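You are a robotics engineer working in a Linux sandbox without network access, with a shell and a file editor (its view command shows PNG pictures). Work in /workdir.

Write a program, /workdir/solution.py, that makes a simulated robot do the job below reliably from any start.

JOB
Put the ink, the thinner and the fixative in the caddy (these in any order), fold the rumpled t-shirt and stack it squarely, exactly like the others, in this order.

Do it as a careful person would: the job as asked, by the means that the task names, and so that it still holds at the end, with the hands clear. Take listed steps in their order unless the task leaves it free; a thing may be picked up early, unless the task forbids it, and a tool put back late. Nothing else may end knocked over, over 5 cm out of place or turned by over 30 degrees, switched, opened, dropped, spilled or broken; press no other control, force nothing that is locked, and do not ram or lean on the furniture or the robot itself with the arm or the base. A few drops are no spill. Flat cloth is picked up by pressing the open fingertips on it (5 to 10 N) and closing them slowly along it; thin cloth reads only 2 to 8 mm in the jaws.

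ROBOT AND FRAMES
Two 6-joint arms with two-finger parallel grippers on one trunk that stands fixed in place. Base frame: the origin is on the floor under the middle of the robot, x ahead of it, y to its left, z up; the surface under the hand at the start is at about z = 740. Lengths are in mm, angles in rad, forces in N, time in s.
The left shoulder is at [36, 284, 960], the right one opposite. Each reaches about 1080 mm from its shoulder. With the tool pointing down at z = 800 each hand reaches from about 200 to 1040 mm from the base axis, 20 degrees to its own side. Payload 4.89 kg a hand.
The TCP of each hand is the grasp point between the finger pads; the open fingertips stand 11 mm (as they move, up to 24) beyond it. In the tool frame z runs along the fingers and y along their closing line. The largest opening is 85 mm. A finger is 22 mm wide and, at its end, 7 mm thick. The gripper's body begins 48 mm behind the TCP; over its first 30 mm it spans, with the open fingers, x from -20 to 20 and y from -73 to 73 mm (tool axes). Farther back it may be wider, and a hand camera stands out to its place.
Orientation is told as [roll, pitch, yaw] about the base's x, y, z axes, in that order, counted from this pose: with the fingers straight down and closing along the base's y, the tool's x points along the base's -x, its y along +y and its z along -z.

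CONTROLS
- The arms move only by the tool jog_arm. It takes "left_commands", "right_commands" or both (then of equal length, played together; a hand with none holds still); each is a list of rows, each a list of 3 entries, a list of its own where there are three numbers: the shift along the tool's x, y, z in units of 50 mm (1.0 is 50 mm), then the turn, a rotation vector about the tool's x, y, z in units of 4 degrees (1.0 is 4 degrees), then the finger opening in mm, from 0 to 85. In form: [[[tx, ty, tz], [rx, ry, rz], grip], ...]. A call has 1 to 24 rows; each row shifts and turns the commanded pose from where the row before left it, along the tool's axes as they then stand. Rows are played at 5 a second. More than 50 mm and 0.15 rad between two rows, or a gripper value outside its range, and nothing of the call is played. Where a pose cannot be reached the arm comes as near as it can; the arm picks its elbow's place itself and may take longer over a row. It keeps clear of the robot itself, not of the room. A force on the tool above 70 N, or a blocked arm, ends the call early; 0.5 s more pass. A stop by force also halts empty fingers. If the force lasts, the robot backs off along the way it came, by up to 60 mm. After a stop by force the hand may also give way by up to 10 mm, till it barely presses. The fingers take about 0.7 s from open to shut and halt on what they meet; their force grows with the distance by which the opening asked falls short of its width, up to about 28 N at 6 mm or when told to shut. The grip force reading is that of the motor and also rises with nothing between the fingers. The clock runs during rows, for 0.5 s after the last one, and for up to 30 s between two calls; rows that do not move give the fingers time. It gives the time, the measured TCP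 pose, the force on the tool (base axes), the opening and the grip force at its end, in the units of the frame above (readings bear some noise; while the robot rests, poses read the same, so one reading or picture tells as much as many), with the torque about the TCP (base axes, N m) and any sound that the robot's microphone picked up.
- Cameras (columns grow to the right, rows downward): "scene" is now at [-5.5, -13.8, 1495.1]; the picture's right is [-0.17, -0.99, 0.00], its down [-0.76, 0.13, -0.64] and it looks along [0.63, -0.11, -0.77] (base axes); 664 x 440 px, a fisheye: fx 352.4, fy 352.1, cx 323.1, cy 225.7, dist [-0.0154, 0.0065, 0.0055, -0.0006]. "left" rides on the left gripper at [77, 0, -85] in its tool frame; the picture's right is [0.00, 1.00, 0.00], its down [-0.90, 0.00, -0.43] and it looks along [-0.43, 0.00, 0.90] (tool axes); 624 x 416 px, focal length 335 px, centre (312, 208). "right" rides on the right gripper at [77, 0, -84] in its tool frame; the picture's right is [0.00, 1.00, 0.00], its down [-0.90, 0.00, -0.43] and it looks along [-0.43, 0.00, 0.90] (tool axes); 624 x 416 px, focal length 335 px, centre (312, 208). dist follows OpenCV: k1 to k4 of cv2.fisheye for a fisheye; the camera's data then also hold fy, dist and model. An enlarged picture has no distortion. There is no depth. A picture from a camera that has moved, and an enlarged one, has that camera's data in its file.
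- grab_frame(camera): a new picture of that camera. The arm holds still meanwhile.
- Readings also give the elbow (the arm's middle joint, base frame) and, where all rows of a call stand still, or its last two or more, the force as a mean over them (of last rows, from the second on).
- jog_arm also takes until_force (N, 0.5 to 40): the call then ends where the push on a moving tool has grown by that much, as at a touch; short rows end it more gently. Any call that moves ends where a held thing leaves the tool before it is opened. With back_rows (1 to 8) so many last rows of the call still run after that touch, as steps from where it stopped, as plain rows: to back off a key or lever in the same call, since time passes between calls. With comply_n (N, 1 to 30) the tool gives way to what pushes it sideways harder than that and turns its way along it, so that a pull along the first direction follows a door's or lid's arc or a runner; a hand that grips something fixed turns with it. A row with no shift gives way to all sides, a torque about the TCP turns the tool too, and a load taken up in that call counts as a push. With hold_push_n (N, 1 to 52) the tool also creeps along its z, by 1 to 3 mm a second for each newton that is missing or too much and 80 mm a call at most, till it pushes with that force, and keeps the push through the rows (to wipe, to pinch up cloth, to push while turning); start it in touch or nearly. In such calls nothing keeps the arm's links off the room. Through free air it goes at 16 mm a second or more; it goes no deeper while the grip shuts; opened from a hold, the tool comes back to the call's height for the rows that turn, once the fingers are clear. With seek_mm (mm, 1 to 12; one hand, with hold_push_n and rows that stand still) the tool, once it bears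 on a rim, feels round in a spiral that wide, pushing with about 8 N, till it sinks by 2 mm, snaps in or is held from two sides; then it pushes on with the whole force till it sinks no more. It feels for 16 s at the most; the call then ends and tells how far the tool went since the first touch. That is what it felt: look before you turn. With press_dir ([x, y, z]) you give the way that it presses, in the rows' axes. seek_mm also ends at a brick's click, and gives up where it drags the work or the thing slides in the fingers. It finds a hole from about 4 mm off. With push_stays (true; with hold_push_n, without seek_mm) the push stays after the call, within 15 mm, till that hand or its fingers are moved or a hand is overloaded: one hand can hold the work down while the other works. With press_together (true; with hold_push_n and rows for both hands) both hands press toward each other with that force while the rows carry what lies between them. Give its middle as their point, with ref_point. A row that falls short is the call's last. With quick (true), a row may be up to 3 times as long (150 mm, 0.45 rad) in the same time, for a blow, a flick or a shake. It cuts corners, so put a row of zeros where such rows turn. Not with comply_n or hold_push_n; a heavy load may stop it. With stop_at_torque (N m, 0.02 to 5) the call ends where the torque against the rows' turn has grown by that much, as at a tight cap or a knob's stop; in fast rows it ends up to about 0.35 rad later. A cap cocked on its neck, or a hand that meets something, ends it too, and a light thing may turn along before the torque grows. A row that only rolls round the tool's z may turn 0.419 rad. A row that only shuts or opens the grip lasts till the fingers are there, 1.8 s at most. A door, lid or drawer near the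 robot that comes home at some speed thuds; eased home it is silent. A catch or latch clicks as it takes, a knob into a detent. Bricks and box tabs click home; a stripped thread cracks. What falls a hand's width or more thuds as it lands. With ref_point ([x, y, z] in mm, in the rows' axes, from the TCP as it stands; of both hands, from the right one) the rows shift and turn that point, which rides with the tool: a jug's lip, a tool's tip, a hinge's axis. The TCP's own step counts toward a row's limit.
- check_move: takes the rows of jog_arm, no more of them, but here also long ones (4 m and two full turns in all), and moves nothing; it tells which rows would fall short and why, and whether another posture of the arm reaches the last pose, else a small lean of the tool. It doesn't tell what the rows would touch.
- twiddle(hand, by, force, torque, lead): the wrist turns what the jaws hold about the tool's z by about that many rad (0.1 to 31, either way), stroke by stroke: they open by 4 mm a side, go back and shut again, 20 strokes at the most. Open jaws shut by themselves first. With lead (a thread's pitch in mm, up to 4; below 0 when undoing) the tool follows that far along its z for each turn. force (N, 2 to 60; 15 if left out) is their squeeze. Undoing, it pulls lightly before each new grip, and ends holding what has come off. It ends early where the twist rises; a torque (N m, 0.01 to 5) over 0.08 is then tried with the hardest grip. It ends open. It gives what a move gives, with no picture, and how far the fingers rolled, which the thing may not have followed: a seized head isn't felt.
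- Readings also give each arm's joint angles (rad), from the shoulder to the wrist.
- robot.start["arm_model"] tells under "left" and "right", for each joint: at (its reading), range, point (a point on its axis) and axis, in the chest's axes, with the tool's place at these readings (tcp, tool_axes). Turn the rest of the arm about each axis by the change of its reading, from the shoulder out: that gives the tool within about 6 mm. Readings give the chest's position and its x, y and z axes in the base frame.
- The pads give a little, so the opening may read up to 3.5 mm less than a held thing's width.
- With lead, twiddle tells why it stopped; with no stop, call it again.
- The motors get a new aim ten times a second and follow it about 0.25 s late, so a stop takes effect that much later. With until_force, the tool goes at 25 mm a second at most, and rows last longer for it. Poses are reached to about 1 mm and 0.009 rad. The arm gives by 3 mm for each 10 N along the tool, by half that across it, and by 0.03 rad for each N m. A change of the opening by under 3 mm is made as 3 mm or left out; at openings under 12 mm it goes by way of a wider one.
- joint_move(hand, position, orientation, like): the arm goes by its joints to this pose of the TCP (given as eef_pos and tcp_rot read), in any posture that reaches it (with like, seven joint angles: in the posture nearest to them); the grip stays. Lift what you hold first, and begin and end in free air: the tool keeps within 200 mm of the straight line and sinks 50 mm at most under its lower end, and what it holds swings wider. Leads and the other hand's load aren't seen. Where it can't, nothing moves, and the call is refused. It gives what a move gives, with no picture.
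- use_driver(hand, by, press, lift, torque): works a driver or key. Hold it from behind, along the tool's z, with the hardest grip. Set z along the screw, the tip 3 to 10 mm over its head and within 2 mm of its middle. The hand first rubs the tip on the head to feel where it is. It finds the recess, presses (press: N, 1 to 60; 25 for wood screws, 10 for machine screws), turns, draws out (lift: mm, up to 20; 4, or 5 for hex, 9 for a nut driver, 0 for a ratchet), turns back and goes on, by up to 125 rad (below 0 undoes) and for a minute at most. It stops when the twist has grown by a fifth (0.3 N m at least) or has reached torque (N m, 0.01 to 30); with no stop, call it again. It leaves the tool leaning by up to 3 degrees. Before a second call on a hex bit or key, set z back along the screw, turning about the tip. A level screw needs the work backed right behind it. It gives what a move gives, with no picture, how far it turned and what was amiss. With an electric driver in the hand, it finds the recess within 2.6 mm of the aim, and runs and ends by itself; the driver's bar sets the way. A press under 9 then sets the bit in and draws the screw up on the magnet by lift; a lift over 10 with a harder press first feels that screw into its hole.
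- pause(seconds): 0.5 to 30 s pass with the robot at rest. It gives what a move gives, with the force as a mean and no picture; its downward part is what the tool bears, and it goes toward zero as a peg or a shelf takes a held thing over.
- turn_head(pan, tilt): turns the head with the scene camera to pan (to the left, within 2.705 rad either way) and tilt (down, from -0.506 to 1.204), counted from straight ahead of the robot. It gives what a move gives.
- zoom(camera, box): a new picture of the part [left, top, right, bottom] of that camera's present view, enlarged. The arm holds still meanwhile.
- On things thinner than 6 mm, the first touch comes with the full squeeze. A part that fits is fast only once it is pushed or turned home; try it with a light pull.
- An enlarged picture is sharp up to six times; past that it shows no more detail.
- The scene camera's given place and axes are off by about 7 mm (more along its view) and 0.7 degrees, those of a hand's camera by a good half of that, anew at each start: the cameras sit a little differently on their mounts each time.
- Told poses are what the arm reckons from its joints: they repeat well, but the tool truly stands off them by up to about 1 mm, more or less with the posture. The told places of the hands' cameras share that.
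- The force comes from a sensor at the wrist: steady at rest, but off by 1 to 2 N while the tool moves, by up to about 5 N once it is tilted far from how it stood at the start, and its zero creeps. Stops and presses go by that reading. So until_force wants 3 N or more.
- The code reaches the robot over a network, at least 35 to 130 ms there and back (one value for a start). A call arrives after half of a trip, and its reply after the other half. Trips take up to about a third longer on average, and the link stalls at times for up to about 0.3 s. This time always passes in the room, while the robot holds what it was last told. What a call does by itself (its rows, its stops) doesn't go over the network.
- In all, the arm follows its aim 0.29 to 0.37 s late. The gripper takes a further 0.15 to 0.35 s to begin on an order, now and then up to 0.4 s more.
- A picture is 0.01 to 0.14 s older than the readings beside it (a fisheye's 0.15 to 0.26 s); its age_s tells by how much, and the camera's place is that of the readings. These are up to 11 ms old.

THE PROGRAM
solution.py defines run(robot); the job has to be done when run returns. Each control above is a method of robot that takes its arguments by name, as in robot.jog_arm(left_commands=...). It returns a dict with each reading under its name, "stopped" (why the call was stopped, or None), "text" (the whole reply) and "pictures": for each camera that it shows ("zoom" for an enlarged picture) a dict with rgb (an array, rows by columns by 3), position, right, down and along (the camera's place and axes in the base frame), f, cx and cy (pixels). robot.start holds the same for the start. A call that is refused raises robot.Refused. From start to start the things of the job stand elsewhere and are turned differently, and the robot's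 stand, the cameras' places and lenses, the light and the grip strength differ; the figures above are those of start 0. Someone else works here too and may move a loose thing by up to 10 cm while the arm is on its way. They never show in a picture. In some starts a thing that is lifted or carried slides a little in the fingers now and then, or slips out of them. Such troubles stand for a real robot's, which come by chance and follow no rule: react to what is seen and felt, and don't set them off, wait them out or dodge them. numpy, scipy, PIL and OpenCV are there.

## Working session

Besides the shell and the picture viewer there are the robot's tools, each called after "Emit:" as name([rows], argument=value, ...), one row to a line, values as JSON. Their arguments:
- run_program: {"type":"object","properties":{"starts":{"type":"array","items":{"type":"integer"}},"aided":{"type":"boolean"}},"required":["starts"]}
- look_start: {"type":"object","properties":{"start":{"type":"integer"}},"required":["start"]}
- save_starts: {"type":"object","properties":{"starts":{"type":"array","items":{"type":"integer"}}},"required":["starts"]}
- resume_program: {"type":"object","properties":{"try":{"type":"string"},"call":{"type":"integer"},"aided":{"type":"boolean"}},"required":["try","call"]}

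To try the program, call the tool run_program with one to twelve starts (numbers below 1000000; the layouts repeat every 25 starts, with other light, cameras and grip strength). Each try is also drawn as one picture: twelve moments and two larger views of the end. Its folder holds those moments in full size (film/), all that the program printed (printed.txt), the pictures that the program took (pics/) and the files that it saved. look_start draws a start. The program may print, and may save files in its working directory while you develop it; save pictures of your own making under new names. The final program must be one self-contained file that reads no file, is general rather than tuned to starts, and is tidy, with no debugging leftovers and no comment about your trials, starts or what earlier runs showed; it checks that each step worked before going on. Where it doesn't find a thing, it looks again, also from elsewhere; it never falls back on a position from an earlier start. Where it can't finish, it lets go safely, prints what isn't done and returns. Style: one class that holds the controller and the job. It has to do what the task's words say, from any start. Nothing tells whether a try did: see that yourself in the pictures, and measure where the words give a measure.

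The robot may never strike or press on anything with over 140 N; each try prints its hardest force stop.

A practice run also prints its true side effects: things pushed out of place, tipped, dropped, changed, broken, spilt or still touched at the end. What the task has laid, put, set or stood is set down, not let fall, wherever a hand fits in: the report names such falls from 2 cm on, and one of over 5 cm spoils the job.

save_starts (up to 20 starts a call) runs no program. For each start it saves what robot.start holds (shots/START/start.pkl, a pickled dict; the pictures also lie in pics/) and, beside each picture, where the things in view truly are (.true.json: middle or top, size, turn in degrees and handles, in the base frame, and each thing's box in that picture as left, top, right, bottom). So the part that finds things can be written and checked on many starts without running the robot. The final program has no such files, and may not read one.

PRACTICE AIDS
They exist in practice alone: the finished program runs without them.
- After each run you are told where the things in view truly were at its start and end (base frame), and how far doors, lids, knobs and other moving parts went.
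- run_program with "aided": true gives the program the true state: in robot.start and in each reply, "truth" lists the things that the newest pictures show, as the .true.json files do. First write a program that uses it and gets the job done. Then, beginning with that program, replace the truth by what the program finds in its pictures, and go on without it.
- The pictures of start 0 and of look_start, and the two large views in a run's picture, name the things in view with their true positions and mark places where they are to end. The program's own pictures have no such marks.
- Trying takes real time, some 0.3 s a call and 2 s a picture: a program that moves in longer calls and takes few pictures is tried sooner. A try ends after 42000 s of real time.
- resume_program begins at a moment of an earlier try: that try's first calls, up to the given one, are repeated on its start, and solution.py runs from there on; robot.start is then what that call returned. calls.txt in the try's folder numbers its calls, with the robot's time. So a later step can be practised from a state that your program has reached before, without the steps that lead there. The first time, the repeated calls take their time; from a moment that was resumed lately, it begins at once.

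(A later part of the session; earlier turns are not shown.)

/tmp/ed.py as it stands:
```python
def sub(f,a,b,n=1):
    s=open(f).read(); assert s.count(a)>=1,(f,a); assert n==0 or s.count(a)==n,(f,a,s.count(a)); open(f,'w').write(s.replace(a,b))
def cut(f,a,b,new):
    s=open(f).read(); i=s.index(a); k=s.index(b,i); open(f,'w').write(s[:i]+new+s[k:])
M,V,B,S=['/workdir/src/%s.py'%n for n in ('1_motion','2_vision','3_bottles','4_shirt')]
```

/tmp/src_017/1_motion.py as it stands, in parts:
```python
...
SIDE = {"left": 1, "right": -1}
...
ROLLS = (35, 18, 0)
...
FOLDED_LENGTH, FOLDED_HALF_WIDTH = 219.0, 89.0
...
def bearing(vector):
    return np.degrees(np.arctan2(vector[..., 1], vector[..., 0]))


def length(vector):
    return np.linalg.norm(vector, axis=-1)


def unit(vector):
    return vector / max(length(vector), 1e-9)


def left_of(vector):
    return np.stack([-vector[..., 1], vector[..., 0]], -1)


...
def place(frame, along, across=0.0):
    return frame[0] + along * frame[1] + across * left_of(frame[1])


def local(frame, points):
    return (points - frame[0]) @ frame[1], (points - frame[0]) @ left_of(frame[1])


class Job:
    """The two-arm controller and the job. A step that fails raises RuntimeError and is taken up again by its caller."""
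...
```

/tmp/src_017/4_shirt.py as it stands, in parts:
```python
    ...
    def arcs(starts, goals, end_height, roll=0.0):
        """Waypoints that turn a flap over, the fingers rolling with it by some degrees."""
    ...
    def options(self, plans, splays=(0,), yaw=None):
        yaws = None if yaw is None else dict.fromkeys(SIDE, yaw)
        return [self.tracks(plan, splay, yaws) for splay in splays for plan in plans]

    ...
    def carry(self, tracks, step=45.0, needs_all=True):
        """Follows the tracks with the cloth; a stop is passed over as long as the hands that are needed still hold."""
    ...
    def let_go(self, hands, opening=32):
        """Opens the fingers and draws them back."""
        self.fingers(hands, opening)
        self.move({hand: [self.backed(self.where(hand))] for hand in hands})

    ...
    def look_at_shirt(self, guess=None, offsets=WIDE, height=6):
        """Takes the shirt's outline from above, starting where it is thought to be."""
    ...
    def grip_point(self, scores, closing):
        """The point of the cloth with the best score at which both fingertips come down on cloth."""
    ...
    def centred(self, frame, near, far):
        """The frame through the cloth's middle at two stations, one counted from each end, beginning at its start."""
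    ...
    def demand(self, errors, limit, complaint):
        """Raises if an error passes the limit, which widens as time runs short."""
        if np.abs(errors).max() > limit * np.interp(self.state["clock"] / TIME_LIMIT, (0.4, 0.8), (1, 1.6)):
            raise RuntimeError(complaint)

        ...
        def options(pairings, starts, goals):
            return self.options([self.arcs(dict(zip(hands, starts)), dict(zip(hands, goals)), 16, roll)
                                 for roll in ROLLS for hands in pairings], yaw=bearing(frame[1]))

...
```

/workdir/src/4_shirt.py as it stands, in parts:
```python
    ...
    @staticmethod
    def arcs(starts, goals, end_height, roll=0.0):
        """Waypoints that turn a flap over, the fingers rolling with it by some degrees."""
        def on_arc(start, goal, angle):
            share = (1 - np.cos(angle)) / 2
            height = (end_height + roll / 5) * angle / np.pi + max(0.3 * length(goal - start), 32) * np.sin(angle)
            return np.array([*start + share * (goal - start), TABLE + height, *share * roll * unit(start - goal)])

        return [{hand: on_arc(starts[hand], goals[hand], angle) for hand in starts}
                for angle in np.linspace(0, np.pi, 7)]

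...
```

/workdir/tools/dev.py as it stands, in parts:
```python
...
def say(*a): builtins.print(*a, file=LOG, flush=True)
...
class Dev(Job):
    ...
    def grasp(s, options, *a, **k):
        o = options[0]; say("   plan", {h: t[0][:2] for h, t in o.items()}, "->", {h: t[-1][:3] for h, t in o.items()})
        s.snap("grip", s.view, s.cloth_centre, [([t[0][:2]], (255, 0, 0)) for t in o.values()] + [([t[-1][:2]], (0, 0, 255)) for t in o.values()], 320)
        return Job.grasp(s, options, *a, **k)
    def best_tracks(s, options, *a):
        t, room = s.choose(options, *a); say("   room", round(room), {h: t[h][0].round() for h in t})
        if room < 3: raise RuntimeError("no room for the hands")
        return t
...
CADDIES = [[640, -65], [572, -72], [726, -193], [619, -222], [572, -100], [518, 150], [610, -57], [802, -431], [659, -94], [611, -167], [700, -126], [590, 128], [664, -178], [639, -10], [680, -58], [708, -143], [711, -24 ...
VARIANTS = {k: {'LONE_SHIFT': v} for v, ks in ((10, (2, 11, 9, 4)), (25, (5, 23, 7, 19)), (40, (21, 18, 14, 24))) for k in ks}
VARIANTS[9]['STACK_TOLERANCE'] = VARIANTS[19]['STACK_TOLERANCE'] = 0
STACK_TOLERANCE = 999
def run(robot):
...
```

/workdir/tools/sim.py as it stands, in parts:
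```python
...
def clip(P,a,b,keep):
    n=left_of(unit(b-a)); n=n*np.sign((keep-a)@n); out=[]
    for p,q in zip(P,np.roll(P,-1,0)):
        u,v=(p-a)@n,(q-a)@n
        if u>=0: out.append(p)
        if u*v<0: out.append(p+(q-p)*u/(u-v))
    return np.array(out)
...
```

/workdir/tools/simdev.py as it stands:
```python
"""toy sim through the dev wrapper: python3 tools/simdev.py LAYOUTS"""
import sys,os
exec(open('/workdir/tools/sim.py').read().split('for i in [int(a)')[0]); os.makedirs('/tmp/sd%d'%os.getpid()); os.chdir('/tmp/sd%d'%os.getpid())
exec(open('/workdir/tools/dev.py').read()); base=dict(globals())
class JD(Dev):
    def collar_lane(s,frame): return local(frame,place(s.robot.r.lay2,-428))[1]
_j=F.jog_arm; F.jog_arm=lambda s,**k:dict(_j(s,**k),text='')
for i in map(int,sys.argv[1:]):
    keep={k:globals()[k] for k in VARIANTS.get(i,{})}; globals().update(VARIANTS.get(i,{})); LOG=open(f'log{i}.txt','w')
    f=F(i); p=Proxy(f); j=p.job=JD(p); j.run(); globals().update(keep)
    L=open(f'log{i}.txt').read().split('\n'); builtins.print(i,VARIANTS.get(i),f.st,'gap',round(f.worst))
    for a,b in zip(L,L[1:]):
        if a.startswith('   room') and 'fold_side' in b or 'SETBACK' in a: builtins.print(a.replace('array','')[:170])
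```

View /workdir/view/s1.png

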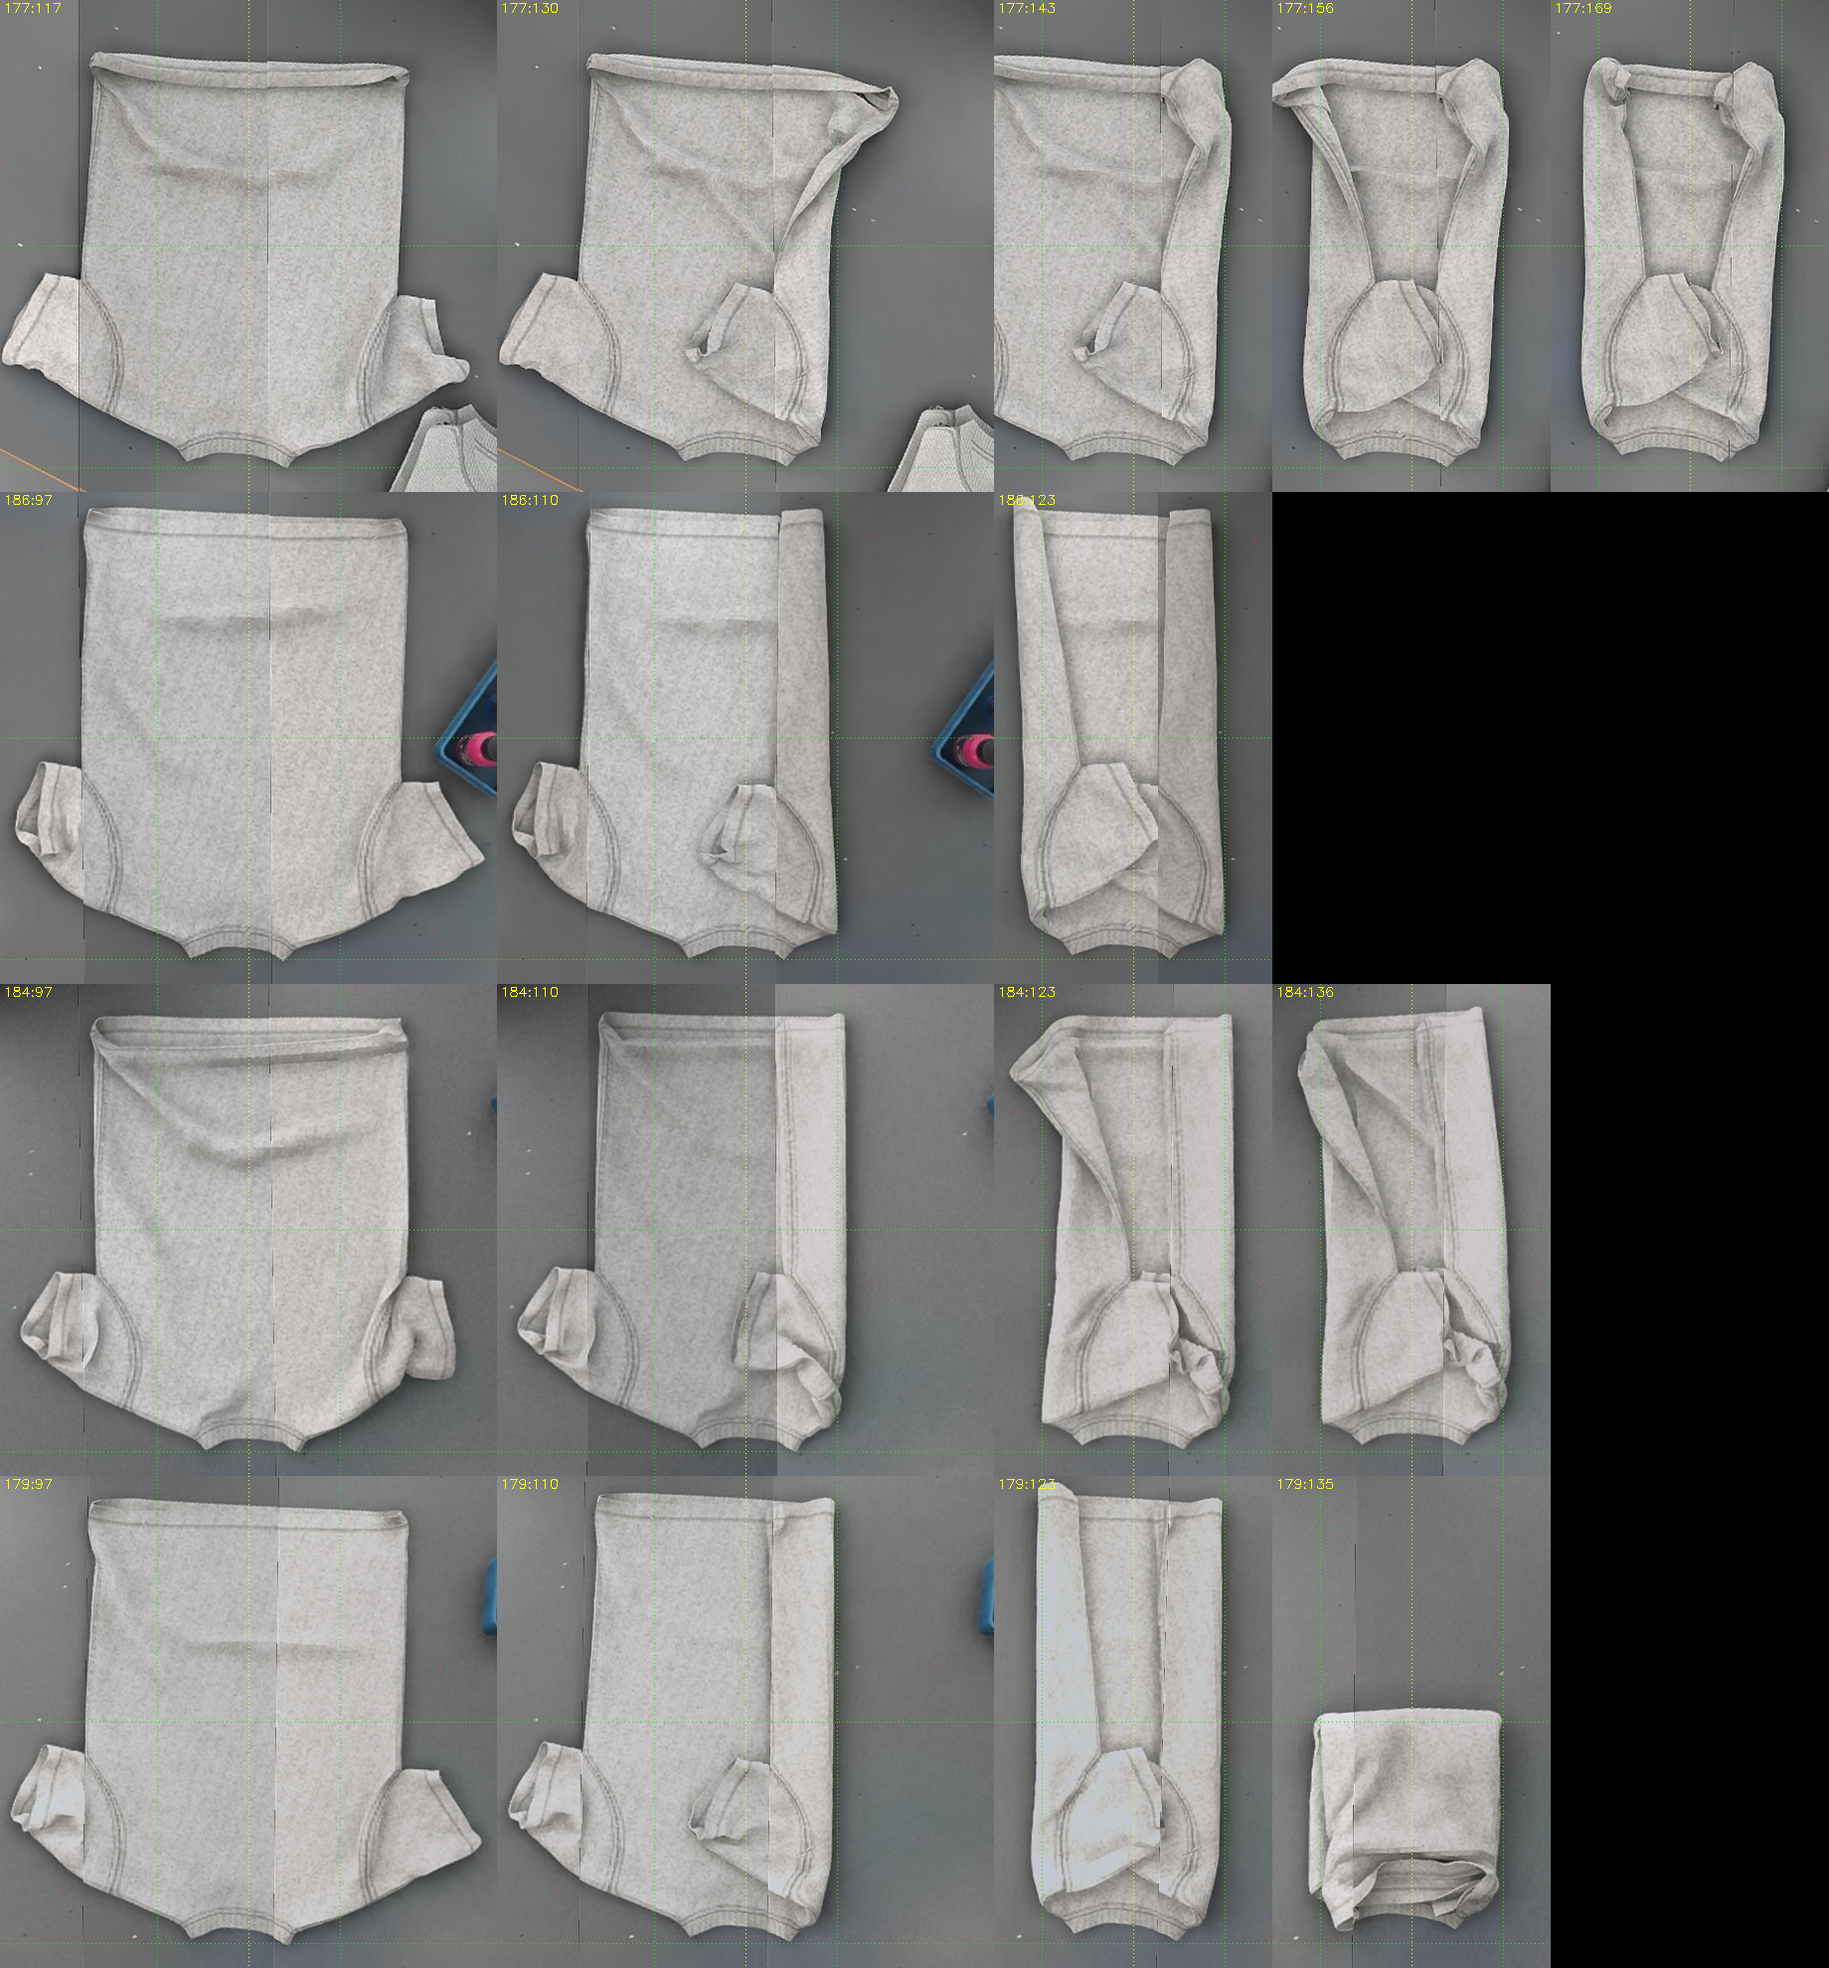

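View /workdir/view/s2.png

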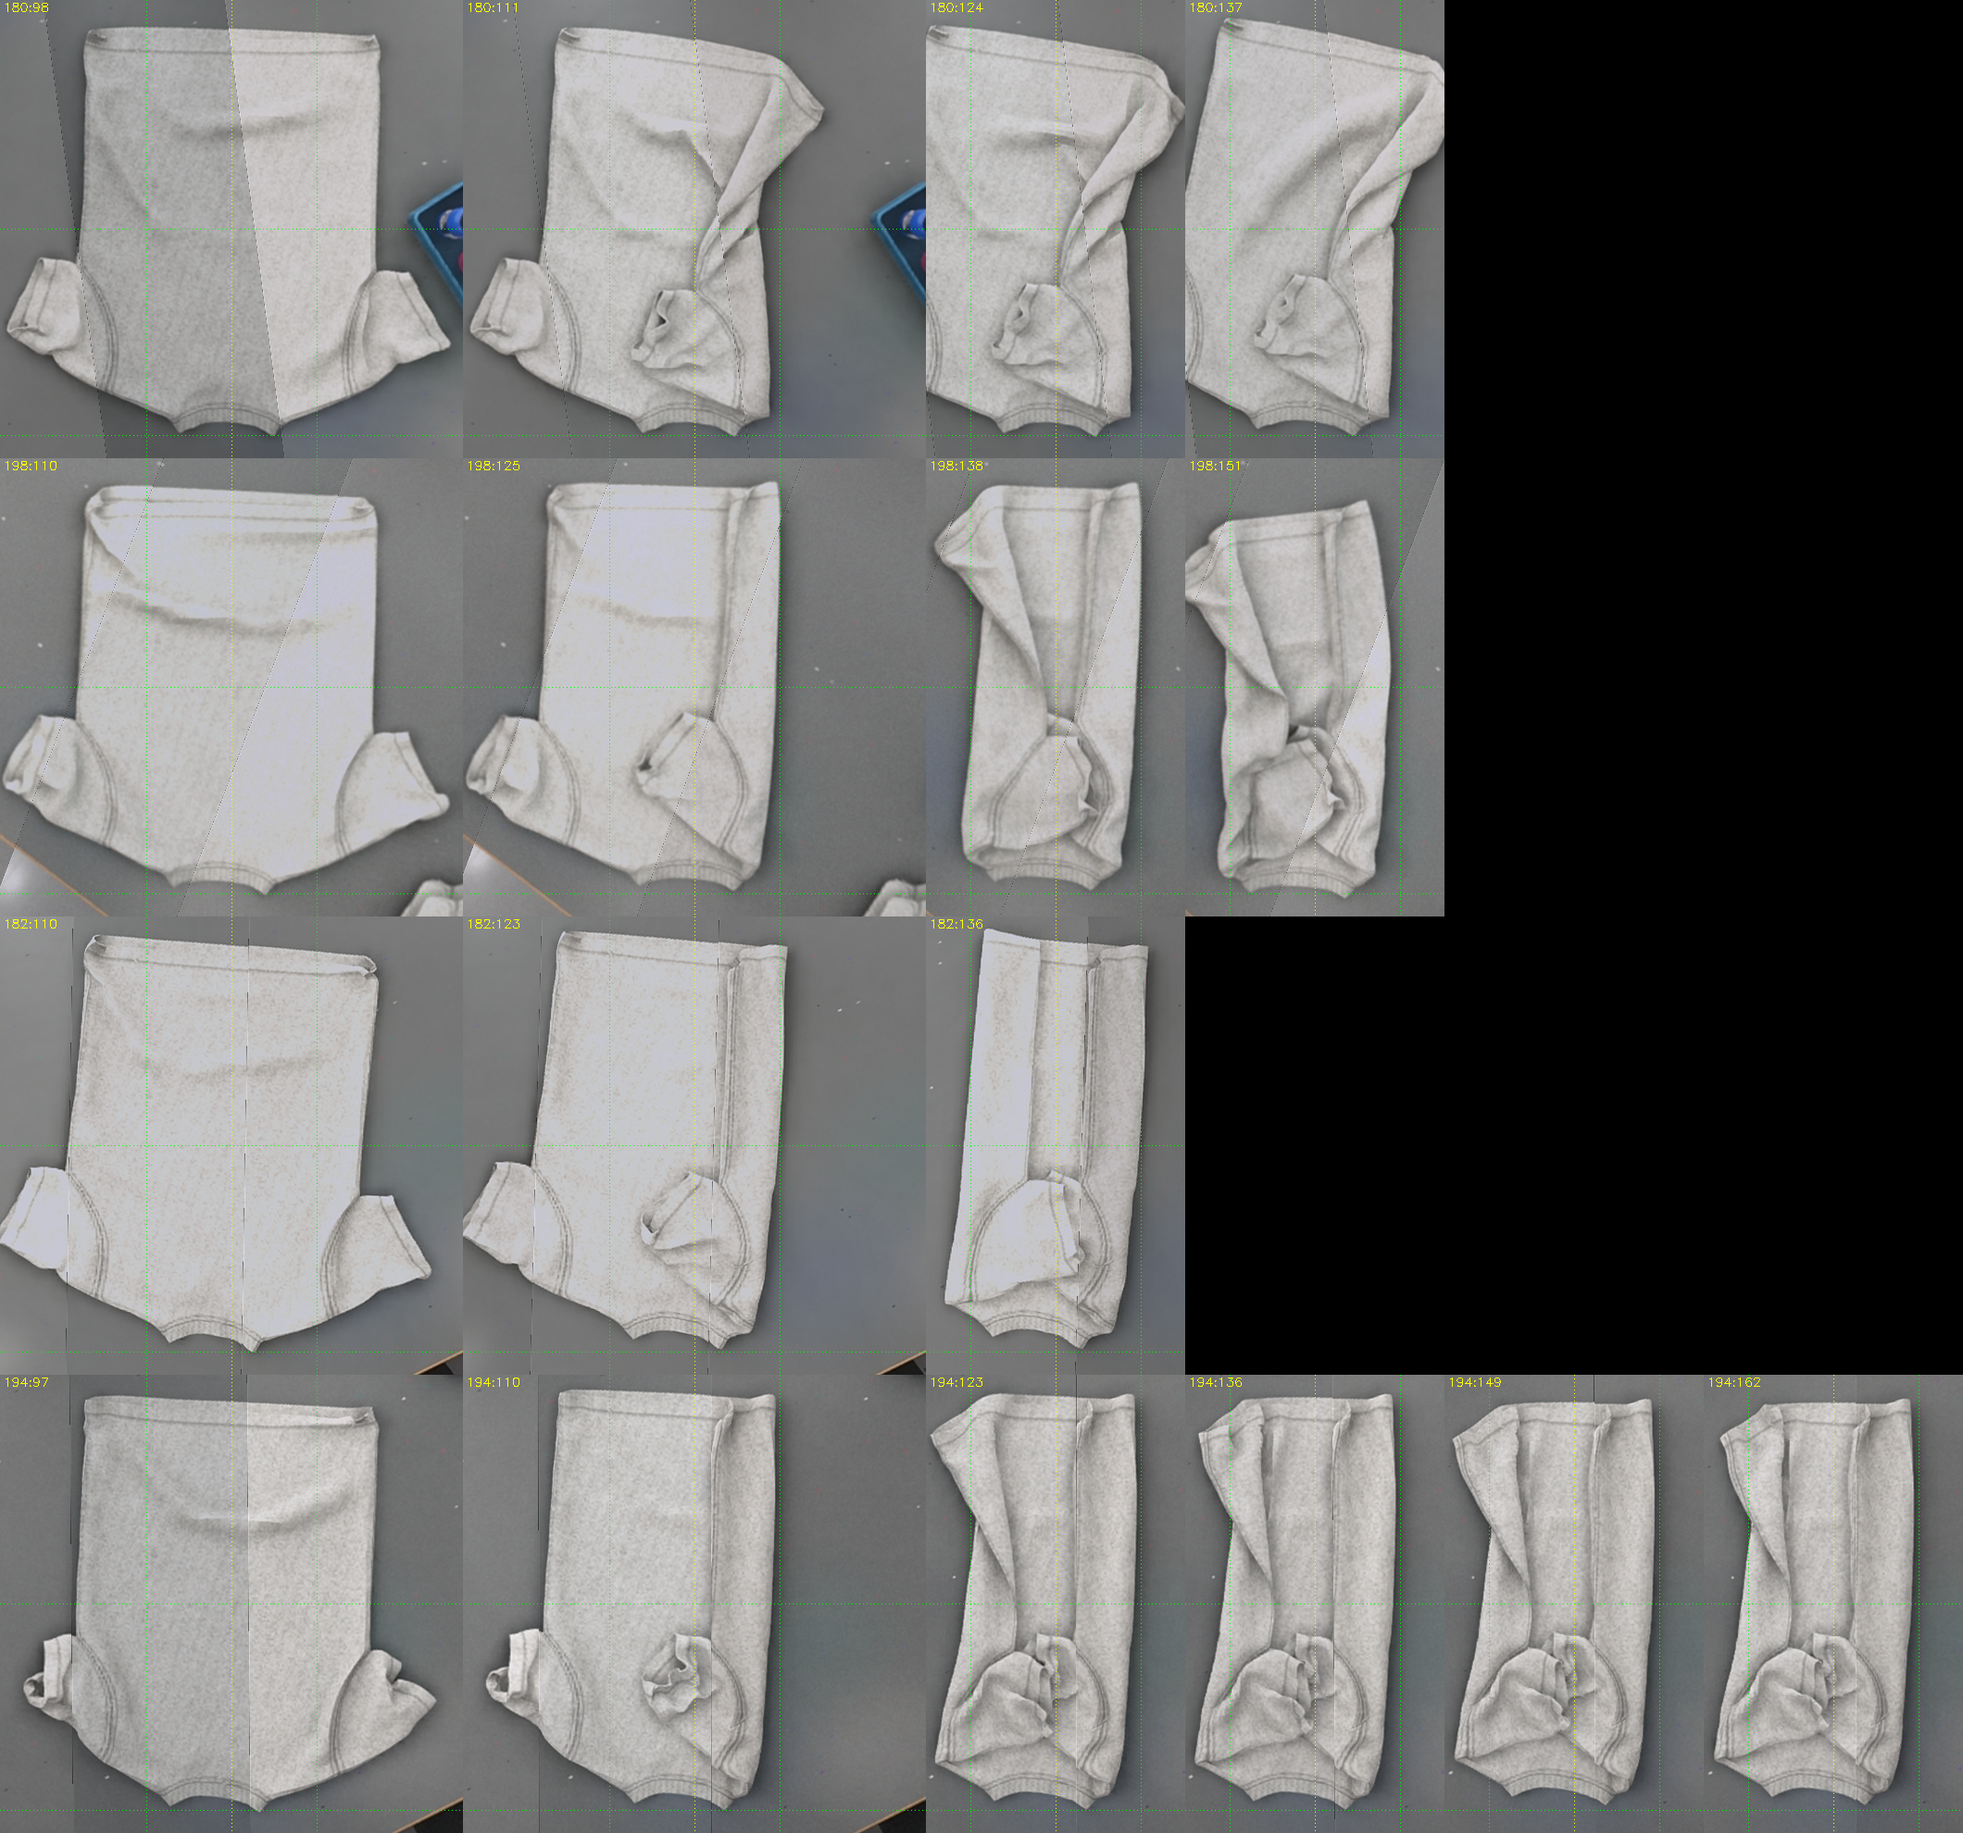

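View /workdir/view/s3.png

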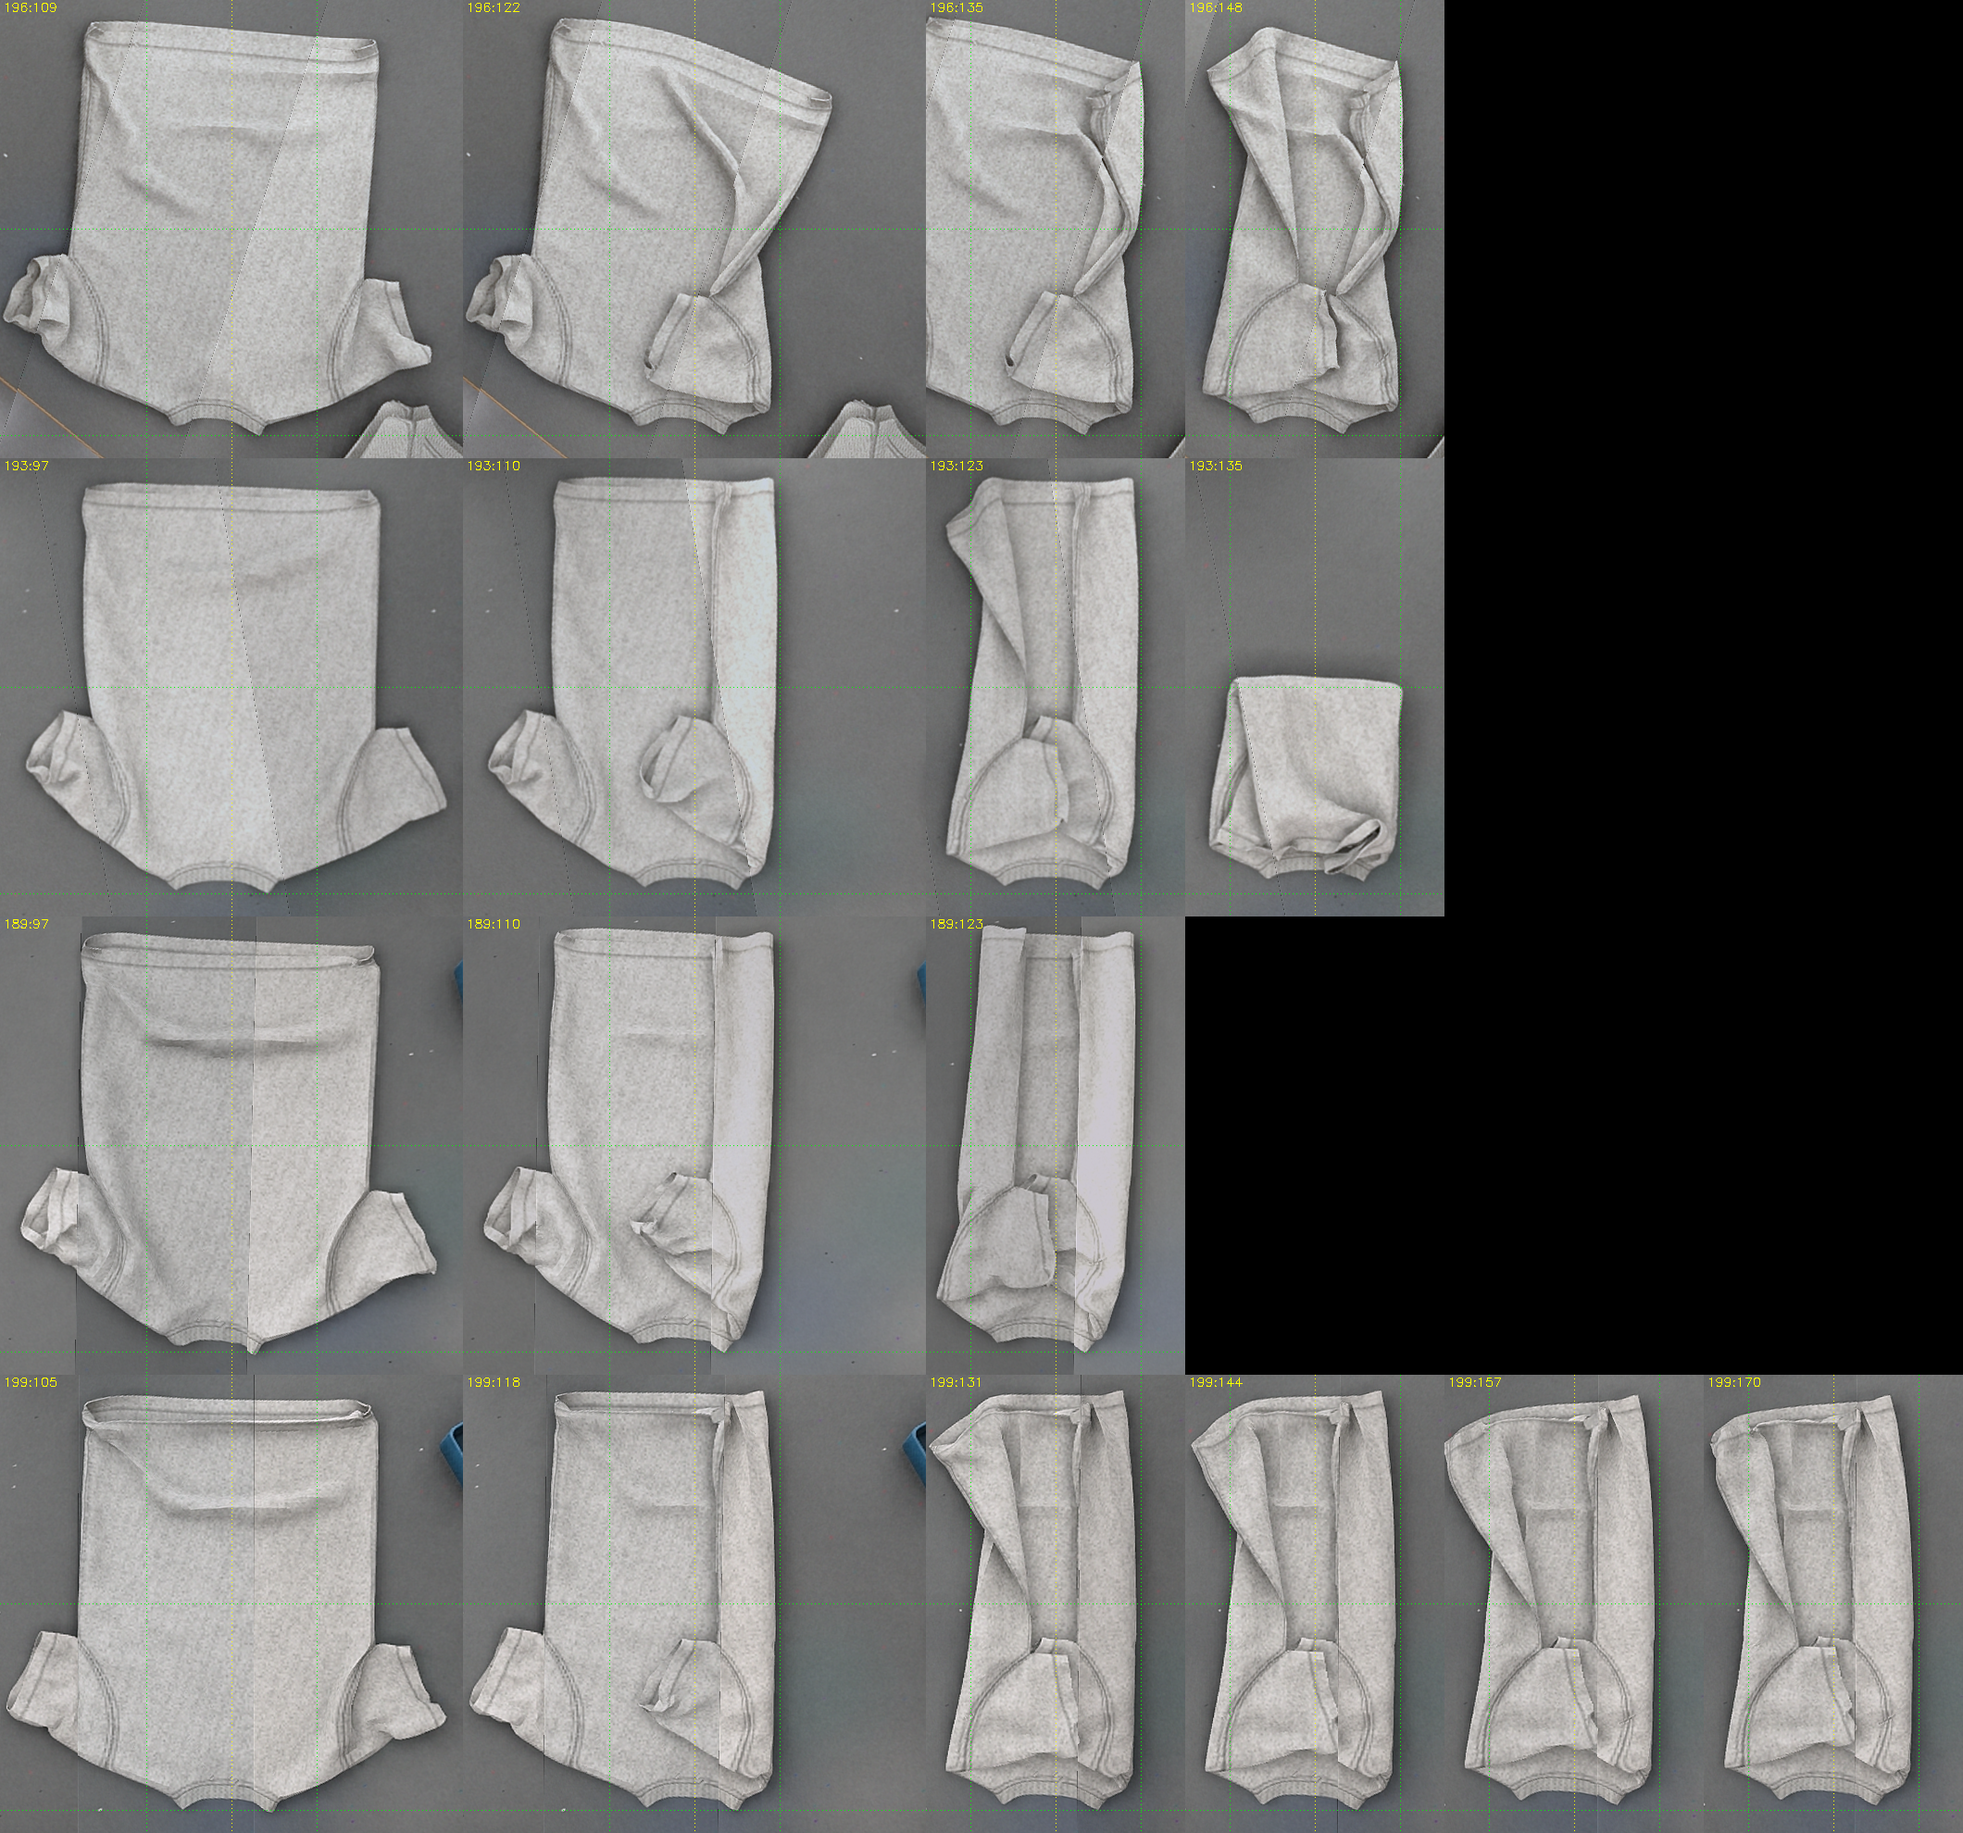

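```bash
cd /workdir
cat > /tmp/e4.py <<'E'
exec(open('/tmp/ed.py').read())
D='/workdir/tools/dev.py'
sub(S,"def arcs(starts, goals, end_height, roll=0.0):","def arcs(starts, goals, end_height, roll=0.0, least_height=32):")
sub(S,"max(0.3 * length(goal - start), 32)","max(0.3 * length(goal - start), least_height)")
sub(D,"    def best_tracks",'''    def demand(s, errors, limit, complaint): say("   demand", complaint, round(float(np.abs(errors).max())), limit)
    def lone(s, frame, start, goal, end=16, least=32, centre=220, height=10):
        tracks = s.grasp(s.options([s.arcs({h: start}, {h: goal}, end, roll, least) for roll in ROLLS for h in SIDE], yaw=bearing(frame[1])))
        s.carry(tracks, 30, needs_all=False); s.let_go(tracks); s.look_at_shirt(place(frame, centre), height=height)
    def fold_side(s, frame, side, crease, other_half):
        collar = place(frame, local(frame, s.cloth)[0].min(), s.collar_lane(frame))
        frame = collar, unit(place(frame, 400, s.edges(frame, 400)[int(side < 0)] + side * other_half) - collar)
        def point(scores):
            along, across = local(frame, s.cloth); return s.grip_point(scores(along, across * side), left_of(frame[1]))
        sleeve = lambda a, b: b - 0.35 * np.abs(a - 125) - 1000 * (a > 260)
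        station, offset = local(frame, point(sleeve)); goal = place(frame, station, side * (2 * crease + 22) - offset)
        if MODE == "L":
            start = point(lambda a, b: b - 2 * np.abs(a - SEAM)); station, offset = local(frame, start)
            s.lone(frame, start, place(frame, station, side * (2 * crease + 14) - offset), least=42)
        s.lone(frame, point(sleeve), goal)
        along, across = local(frame, s.cloth); out = (across * side)[along > 330].max(); waist = side * s.edges(frame, 300)[int(side > 0)]
        say("   hem out", out, waist)
        if out > crease + 36 or out > waist + 24:
            s.lone(frame, point(lambda a, b: b + 0.3 * a - 1000 * (a < 330)), place(frame, along.max() - 16, side * 40), least=50)
        return frame
    def fold_sides(s, frame):
        if MODE != "E": return Job.fold_sides(s, frame)
        collar = place(frame, 0, s.collar_lane(frame)); frame = collar, unit(place(frame, 400, s.edges(frame, 400).mean()) - collar)
        along, across = local(frame, s.cloth)
        starts = {h: s.grip_point(side * across + along, frame[1]) for h, side in SIDE.items()}
        goals = {h: place(frame, 2 * 222 + 26 - local(frame, p)[0], local(frame, p)[1]) for h, p in starts.items()}
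        s.carry(s.grasp(s.options([s.arcs(starts, goals, 18, roll) for roll in ROLLS], (0, 12)), (0, -20, 20)), 30); s.let_go(SIDE)
        s.look_at_shirt(place(frame, 115), height=10)
        first = -1 if length(place(frame, 120, -150)) < length(place(frame, 120, 150)) else 1; crease = FOLDED_HALF_WIDTH
        for side in (first, -first):
            along, across = local(frame, s.cloth)
            start = s.grip_point(side * across - PULL * np.abs(along - STATION), left_of(frame[1])); station, offset = local(frame, start)
            s.lone(frame, start, place(frame, station, side * (2 * crease + SLACK) - offset), 22, 45, 115, 16)
            edges = np.array([s.edges(frame, a) for a in (50, 120, 190)]); say("   edges", edges.T)
            crease = FOLDED_HALF_WIDTH - np.clip(0.6 * (side * edges[:, int(side > 0)].mean() - FOLDED_HALF_WIDTH), -10, 10)
        return s.centred(frame, 60, 35)
    def fold_hem(s, frame): return frame if MODE == "E" else Job.fold_hem(s, frame)
    def best_tracks''')
cut(D,"VARIANTS = ","STACK_TOLERANCE = 999",'''MODE, SEAM, STATION, PULL, SLACK = "H", 310, 125, 0.35, 26
E1, E2 = {'MODE': 'E'}, {'MODE': 'E', 'STATION': 165, 'PULL': 1.0}
VARIANTS = {0: E1, 5: E1, 21: E1, 3: E2, 12: E2, 19: dict(E1, SLACK=16), 6: {'MODE': 'L'}, 10: {'MODE': 'L', 'SEAM': 350}, 17: {'MODE': 'L'}}
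''')
E
python3 /tmp/e4.py; sed -i 's/if a.startswith(.   room.) and .fold_side. in b or/if a.startswith("   room") and ("fold_" in b or "stack" in b) or a.startswith(("   demand","   edges","   hem out")) or/' tools/simdev.py
export OMP_NUM_THREADS=1; (python3 tools/simdev.py 0 5 21 6 > /tmp/a.txt 2>&1 &  python3 tools/simdev.py 3 12 19 1 > /tmp/b.txt 2>&1; wait); cat /tmp/a.txt /tmp/b.txt
```

```text
0 {'MODE': 'E'} done gap 80
   room 37 {'left': ([ 809.,  369.,  740.,    0.,   -0., -105.,    0.]), 'right': ([732.,  79., 740.,   0.,  -0.,  75.,   0.])}
   room 55 {'left': ([412., 100., 740.,  -0.,  -0., -15.,   0.])}
   edges [[-97.2 -96.2 -97.1]
   room 55 {'left': ([523., 516., 740.,   0.,   0., -15.,   0.])}
   edges [[-97.2 -96.2 -97.6]
   room 61 {'left': ([ 566.,  355.,  740.,   -5.,  -17., -105.,    0.]), 'right': ([528., 214., 740.,   5.,  17.,  75.,   0.])}
5 {'MODE': 'E'} done gap 40
   room 43 {'left': ([ 806.,  520.,  740.,    0.,   -0., -100.,    0.]), 'right': ([754., 223., 740.,   0.,  -0.,  75.,   0.])}
   room 37 {'left': ([433., 214., 740.,  -0.,  -0., -50.,   0.])}
   edges [[-97.5 -96.6 -97.2]
   room 55 {'left': ([506., 639., 740.,   0.,   0., -10.,   0.])}
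   edges [[-97.2 -96.9 -97.2]
   room 49 {'left': ([ 564.,  484.,  740.,   -3.,  -18., -100.,    0.]), 'right': ([ 539.,  340.,  740.,    3.,   18., -100.,    0.])}
21 {'MODE': 'E'} done gap 80
   room 33 {'left': ([1062.,  173.,  740.,   -3.,  -12.,  -35.,    0.]), 'right': ([ 986., -119.,  740.,    3.,   12.,   65.,    0.])}
   room 28 {'left': ([665., -99., 740.,  -0.,  -0., -15.,   0.])}
   edges [[-97.4 -97.1 -96.8]
   room 55 {'left': ([773., 318., 740.,   0.,   0., -15.,   0.])}
   edges [[-96.9 -97.1 -96.8]
   room 61 {'left': ([ 817.,  157.,  740.,   -5.,  -17., -105.,    0.]), 'right': ([780.,  16., 740.,   5.,  17.,  75.,   0.])}
6 {'MODE': 'L'} done gap 27
   room 49 {'left': ([597., 130., 740.,  -0.,  -0., -15.,   0.])}
   room 49 {'left': ([409., 210., 740.,  -0.,  -0., -15.,   0.])}
   hem out 50.119314552267966 49.99590760475762
   room 49 {'left': ([662., 415., 740.,   0.,   0.,  -9.,   0.])}
   room 50 {'left': ([466., 478., 740.,  -0.,   0.,  -9.,   0.])}
   hem out 57.37285796517752 61.37098529158247
   demand the strip is not as wide as the pile 44 24
   demand the sides aren't folded straight 72 121.0
   demand the collar is off the middle 21 22
   room 53 {'left': ([ 762.,  303.,  740.,   -6.,  -21., -106.,    0.]), 'right': ([736., 213., 740.,   6.,  21.,  74.,   0.])}
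   demand the packet is not as long as the pile 5 22
   demand the hem isn't folded straight 78 118.0
   room 34 {'left': ([ 551.,  364.,  740.,   -4.,  -18., -102.,    0.]), 'right': ([532., 276., 740.,   4.,  18.,  78.,   0.])}
3 {'MODE': 'E', 'STATION': 165, 'PULL': 1.0} done gap 32
   room 34 {'left': ([ 833.,  208.,  740.,    0.,   -0., -120.,    0.]), 'right': ([ 682.,  -53.,  740.,    0.,   -0., -100.,    0.])}
   room 55 {'left': ([423.,  46., 740.,  -0.,  -0., -30.,   0.])}
   edges [[-96.7 -97.2 -97.4]
   room 55 {'left': ([617., 384., 740.,   0.,   0., -30.,   0.])}
   edges [[-97.2 -96.6 -96.6]
   room 61 {'left': ([ 591.,  257.,  740.,   -9.,  -16., -120.,    0.]), 'right': ([519., 131., 740.,   9.,  16.,  60.,   0.])}
12 {'MODE': 'E', 'STATION': 165, 'PULL': 1.0} done gap 27
   room 28 {'left': ([ 798.,  288.,  740.,    0.,   -0., -111.,    0.]), 'right': ([ 692.,    5.,  740.,    0.,   -0., -111.,    0.])}
   room 55 {'left': ([422.,  58., 740.,  -0.,  -0., -20.,   0.])}
   edges [[-97.6 -97.2 -96.4]
   room 55 {'left': ([556., 425., 740.,   0.,   0., -20.,   0.])}
   edges [[-97.3 -97.  -97.1]
   room 61 {'left': ([ 552.,  295.,  740.,   -6.,  -17., -110.,    0.]), 'right': ([502., 158., 740.,   6.,  17.,  70.,   0.])}
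19 {'MODE': 'E', 'SLACK': 16} done gap 23
   room 23 {'left': ([ 818.,  208.,  740.,    0.,   -0., -120.,    0.]), 'right': ([668., -53., 740.,   0.,  -0.,  60.,   0.])}
   room 55 {'left': ([362.,  49., 740.,  -0.,  -0., -30.,   0.])}
   edges [[-92.3 -92.1 -91.8]
   room 55 {'left': ([577., 424., 740.,   0.,   0., -30.,   0.])}
   edges [[-92.3 -92.4 -92.1]
   room 61 {'left': ([ 577.,  255.,  740.,   -9.,  -16., -120.,    0.]), 'right': ([507., 135., 740.,   9.,  16.,  60.,   0.])}
1 None done gap 73
   room 49 {'left': ([412.,  84., 740.,  -0.,  -0., -15.,   0.])}
   hem out 98.1936349783481 98.2660416180742
   room 49 {'left': ([525., 500., 740.,   0.,   0., -16.,   0.])}
   hem out 103.28472301292085 99.99967188469643
   demand the strip is not as wide as the pile 8 24
   demand the sides aren't folded straight 96 121.0
   demand the collar is off the middle 2 22
   room 53 {'left': ([ 778.,  285.,  740.,   -6.,  -21., -105.,    0.]), 'right': ([738., 139., 740.,   6.,  21.,  75.,   0.])}
   demand the packet is not as long as the pile 5 22
   demand the hem isn't folded straight 97 118.0
   room 61 {'left': ([ 567.,  339.,  740.,   -5.,  -17., -105.,    0.]), 'right': ([532., 203., 740.,   5.,  17.,  75.,   0.])}
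```

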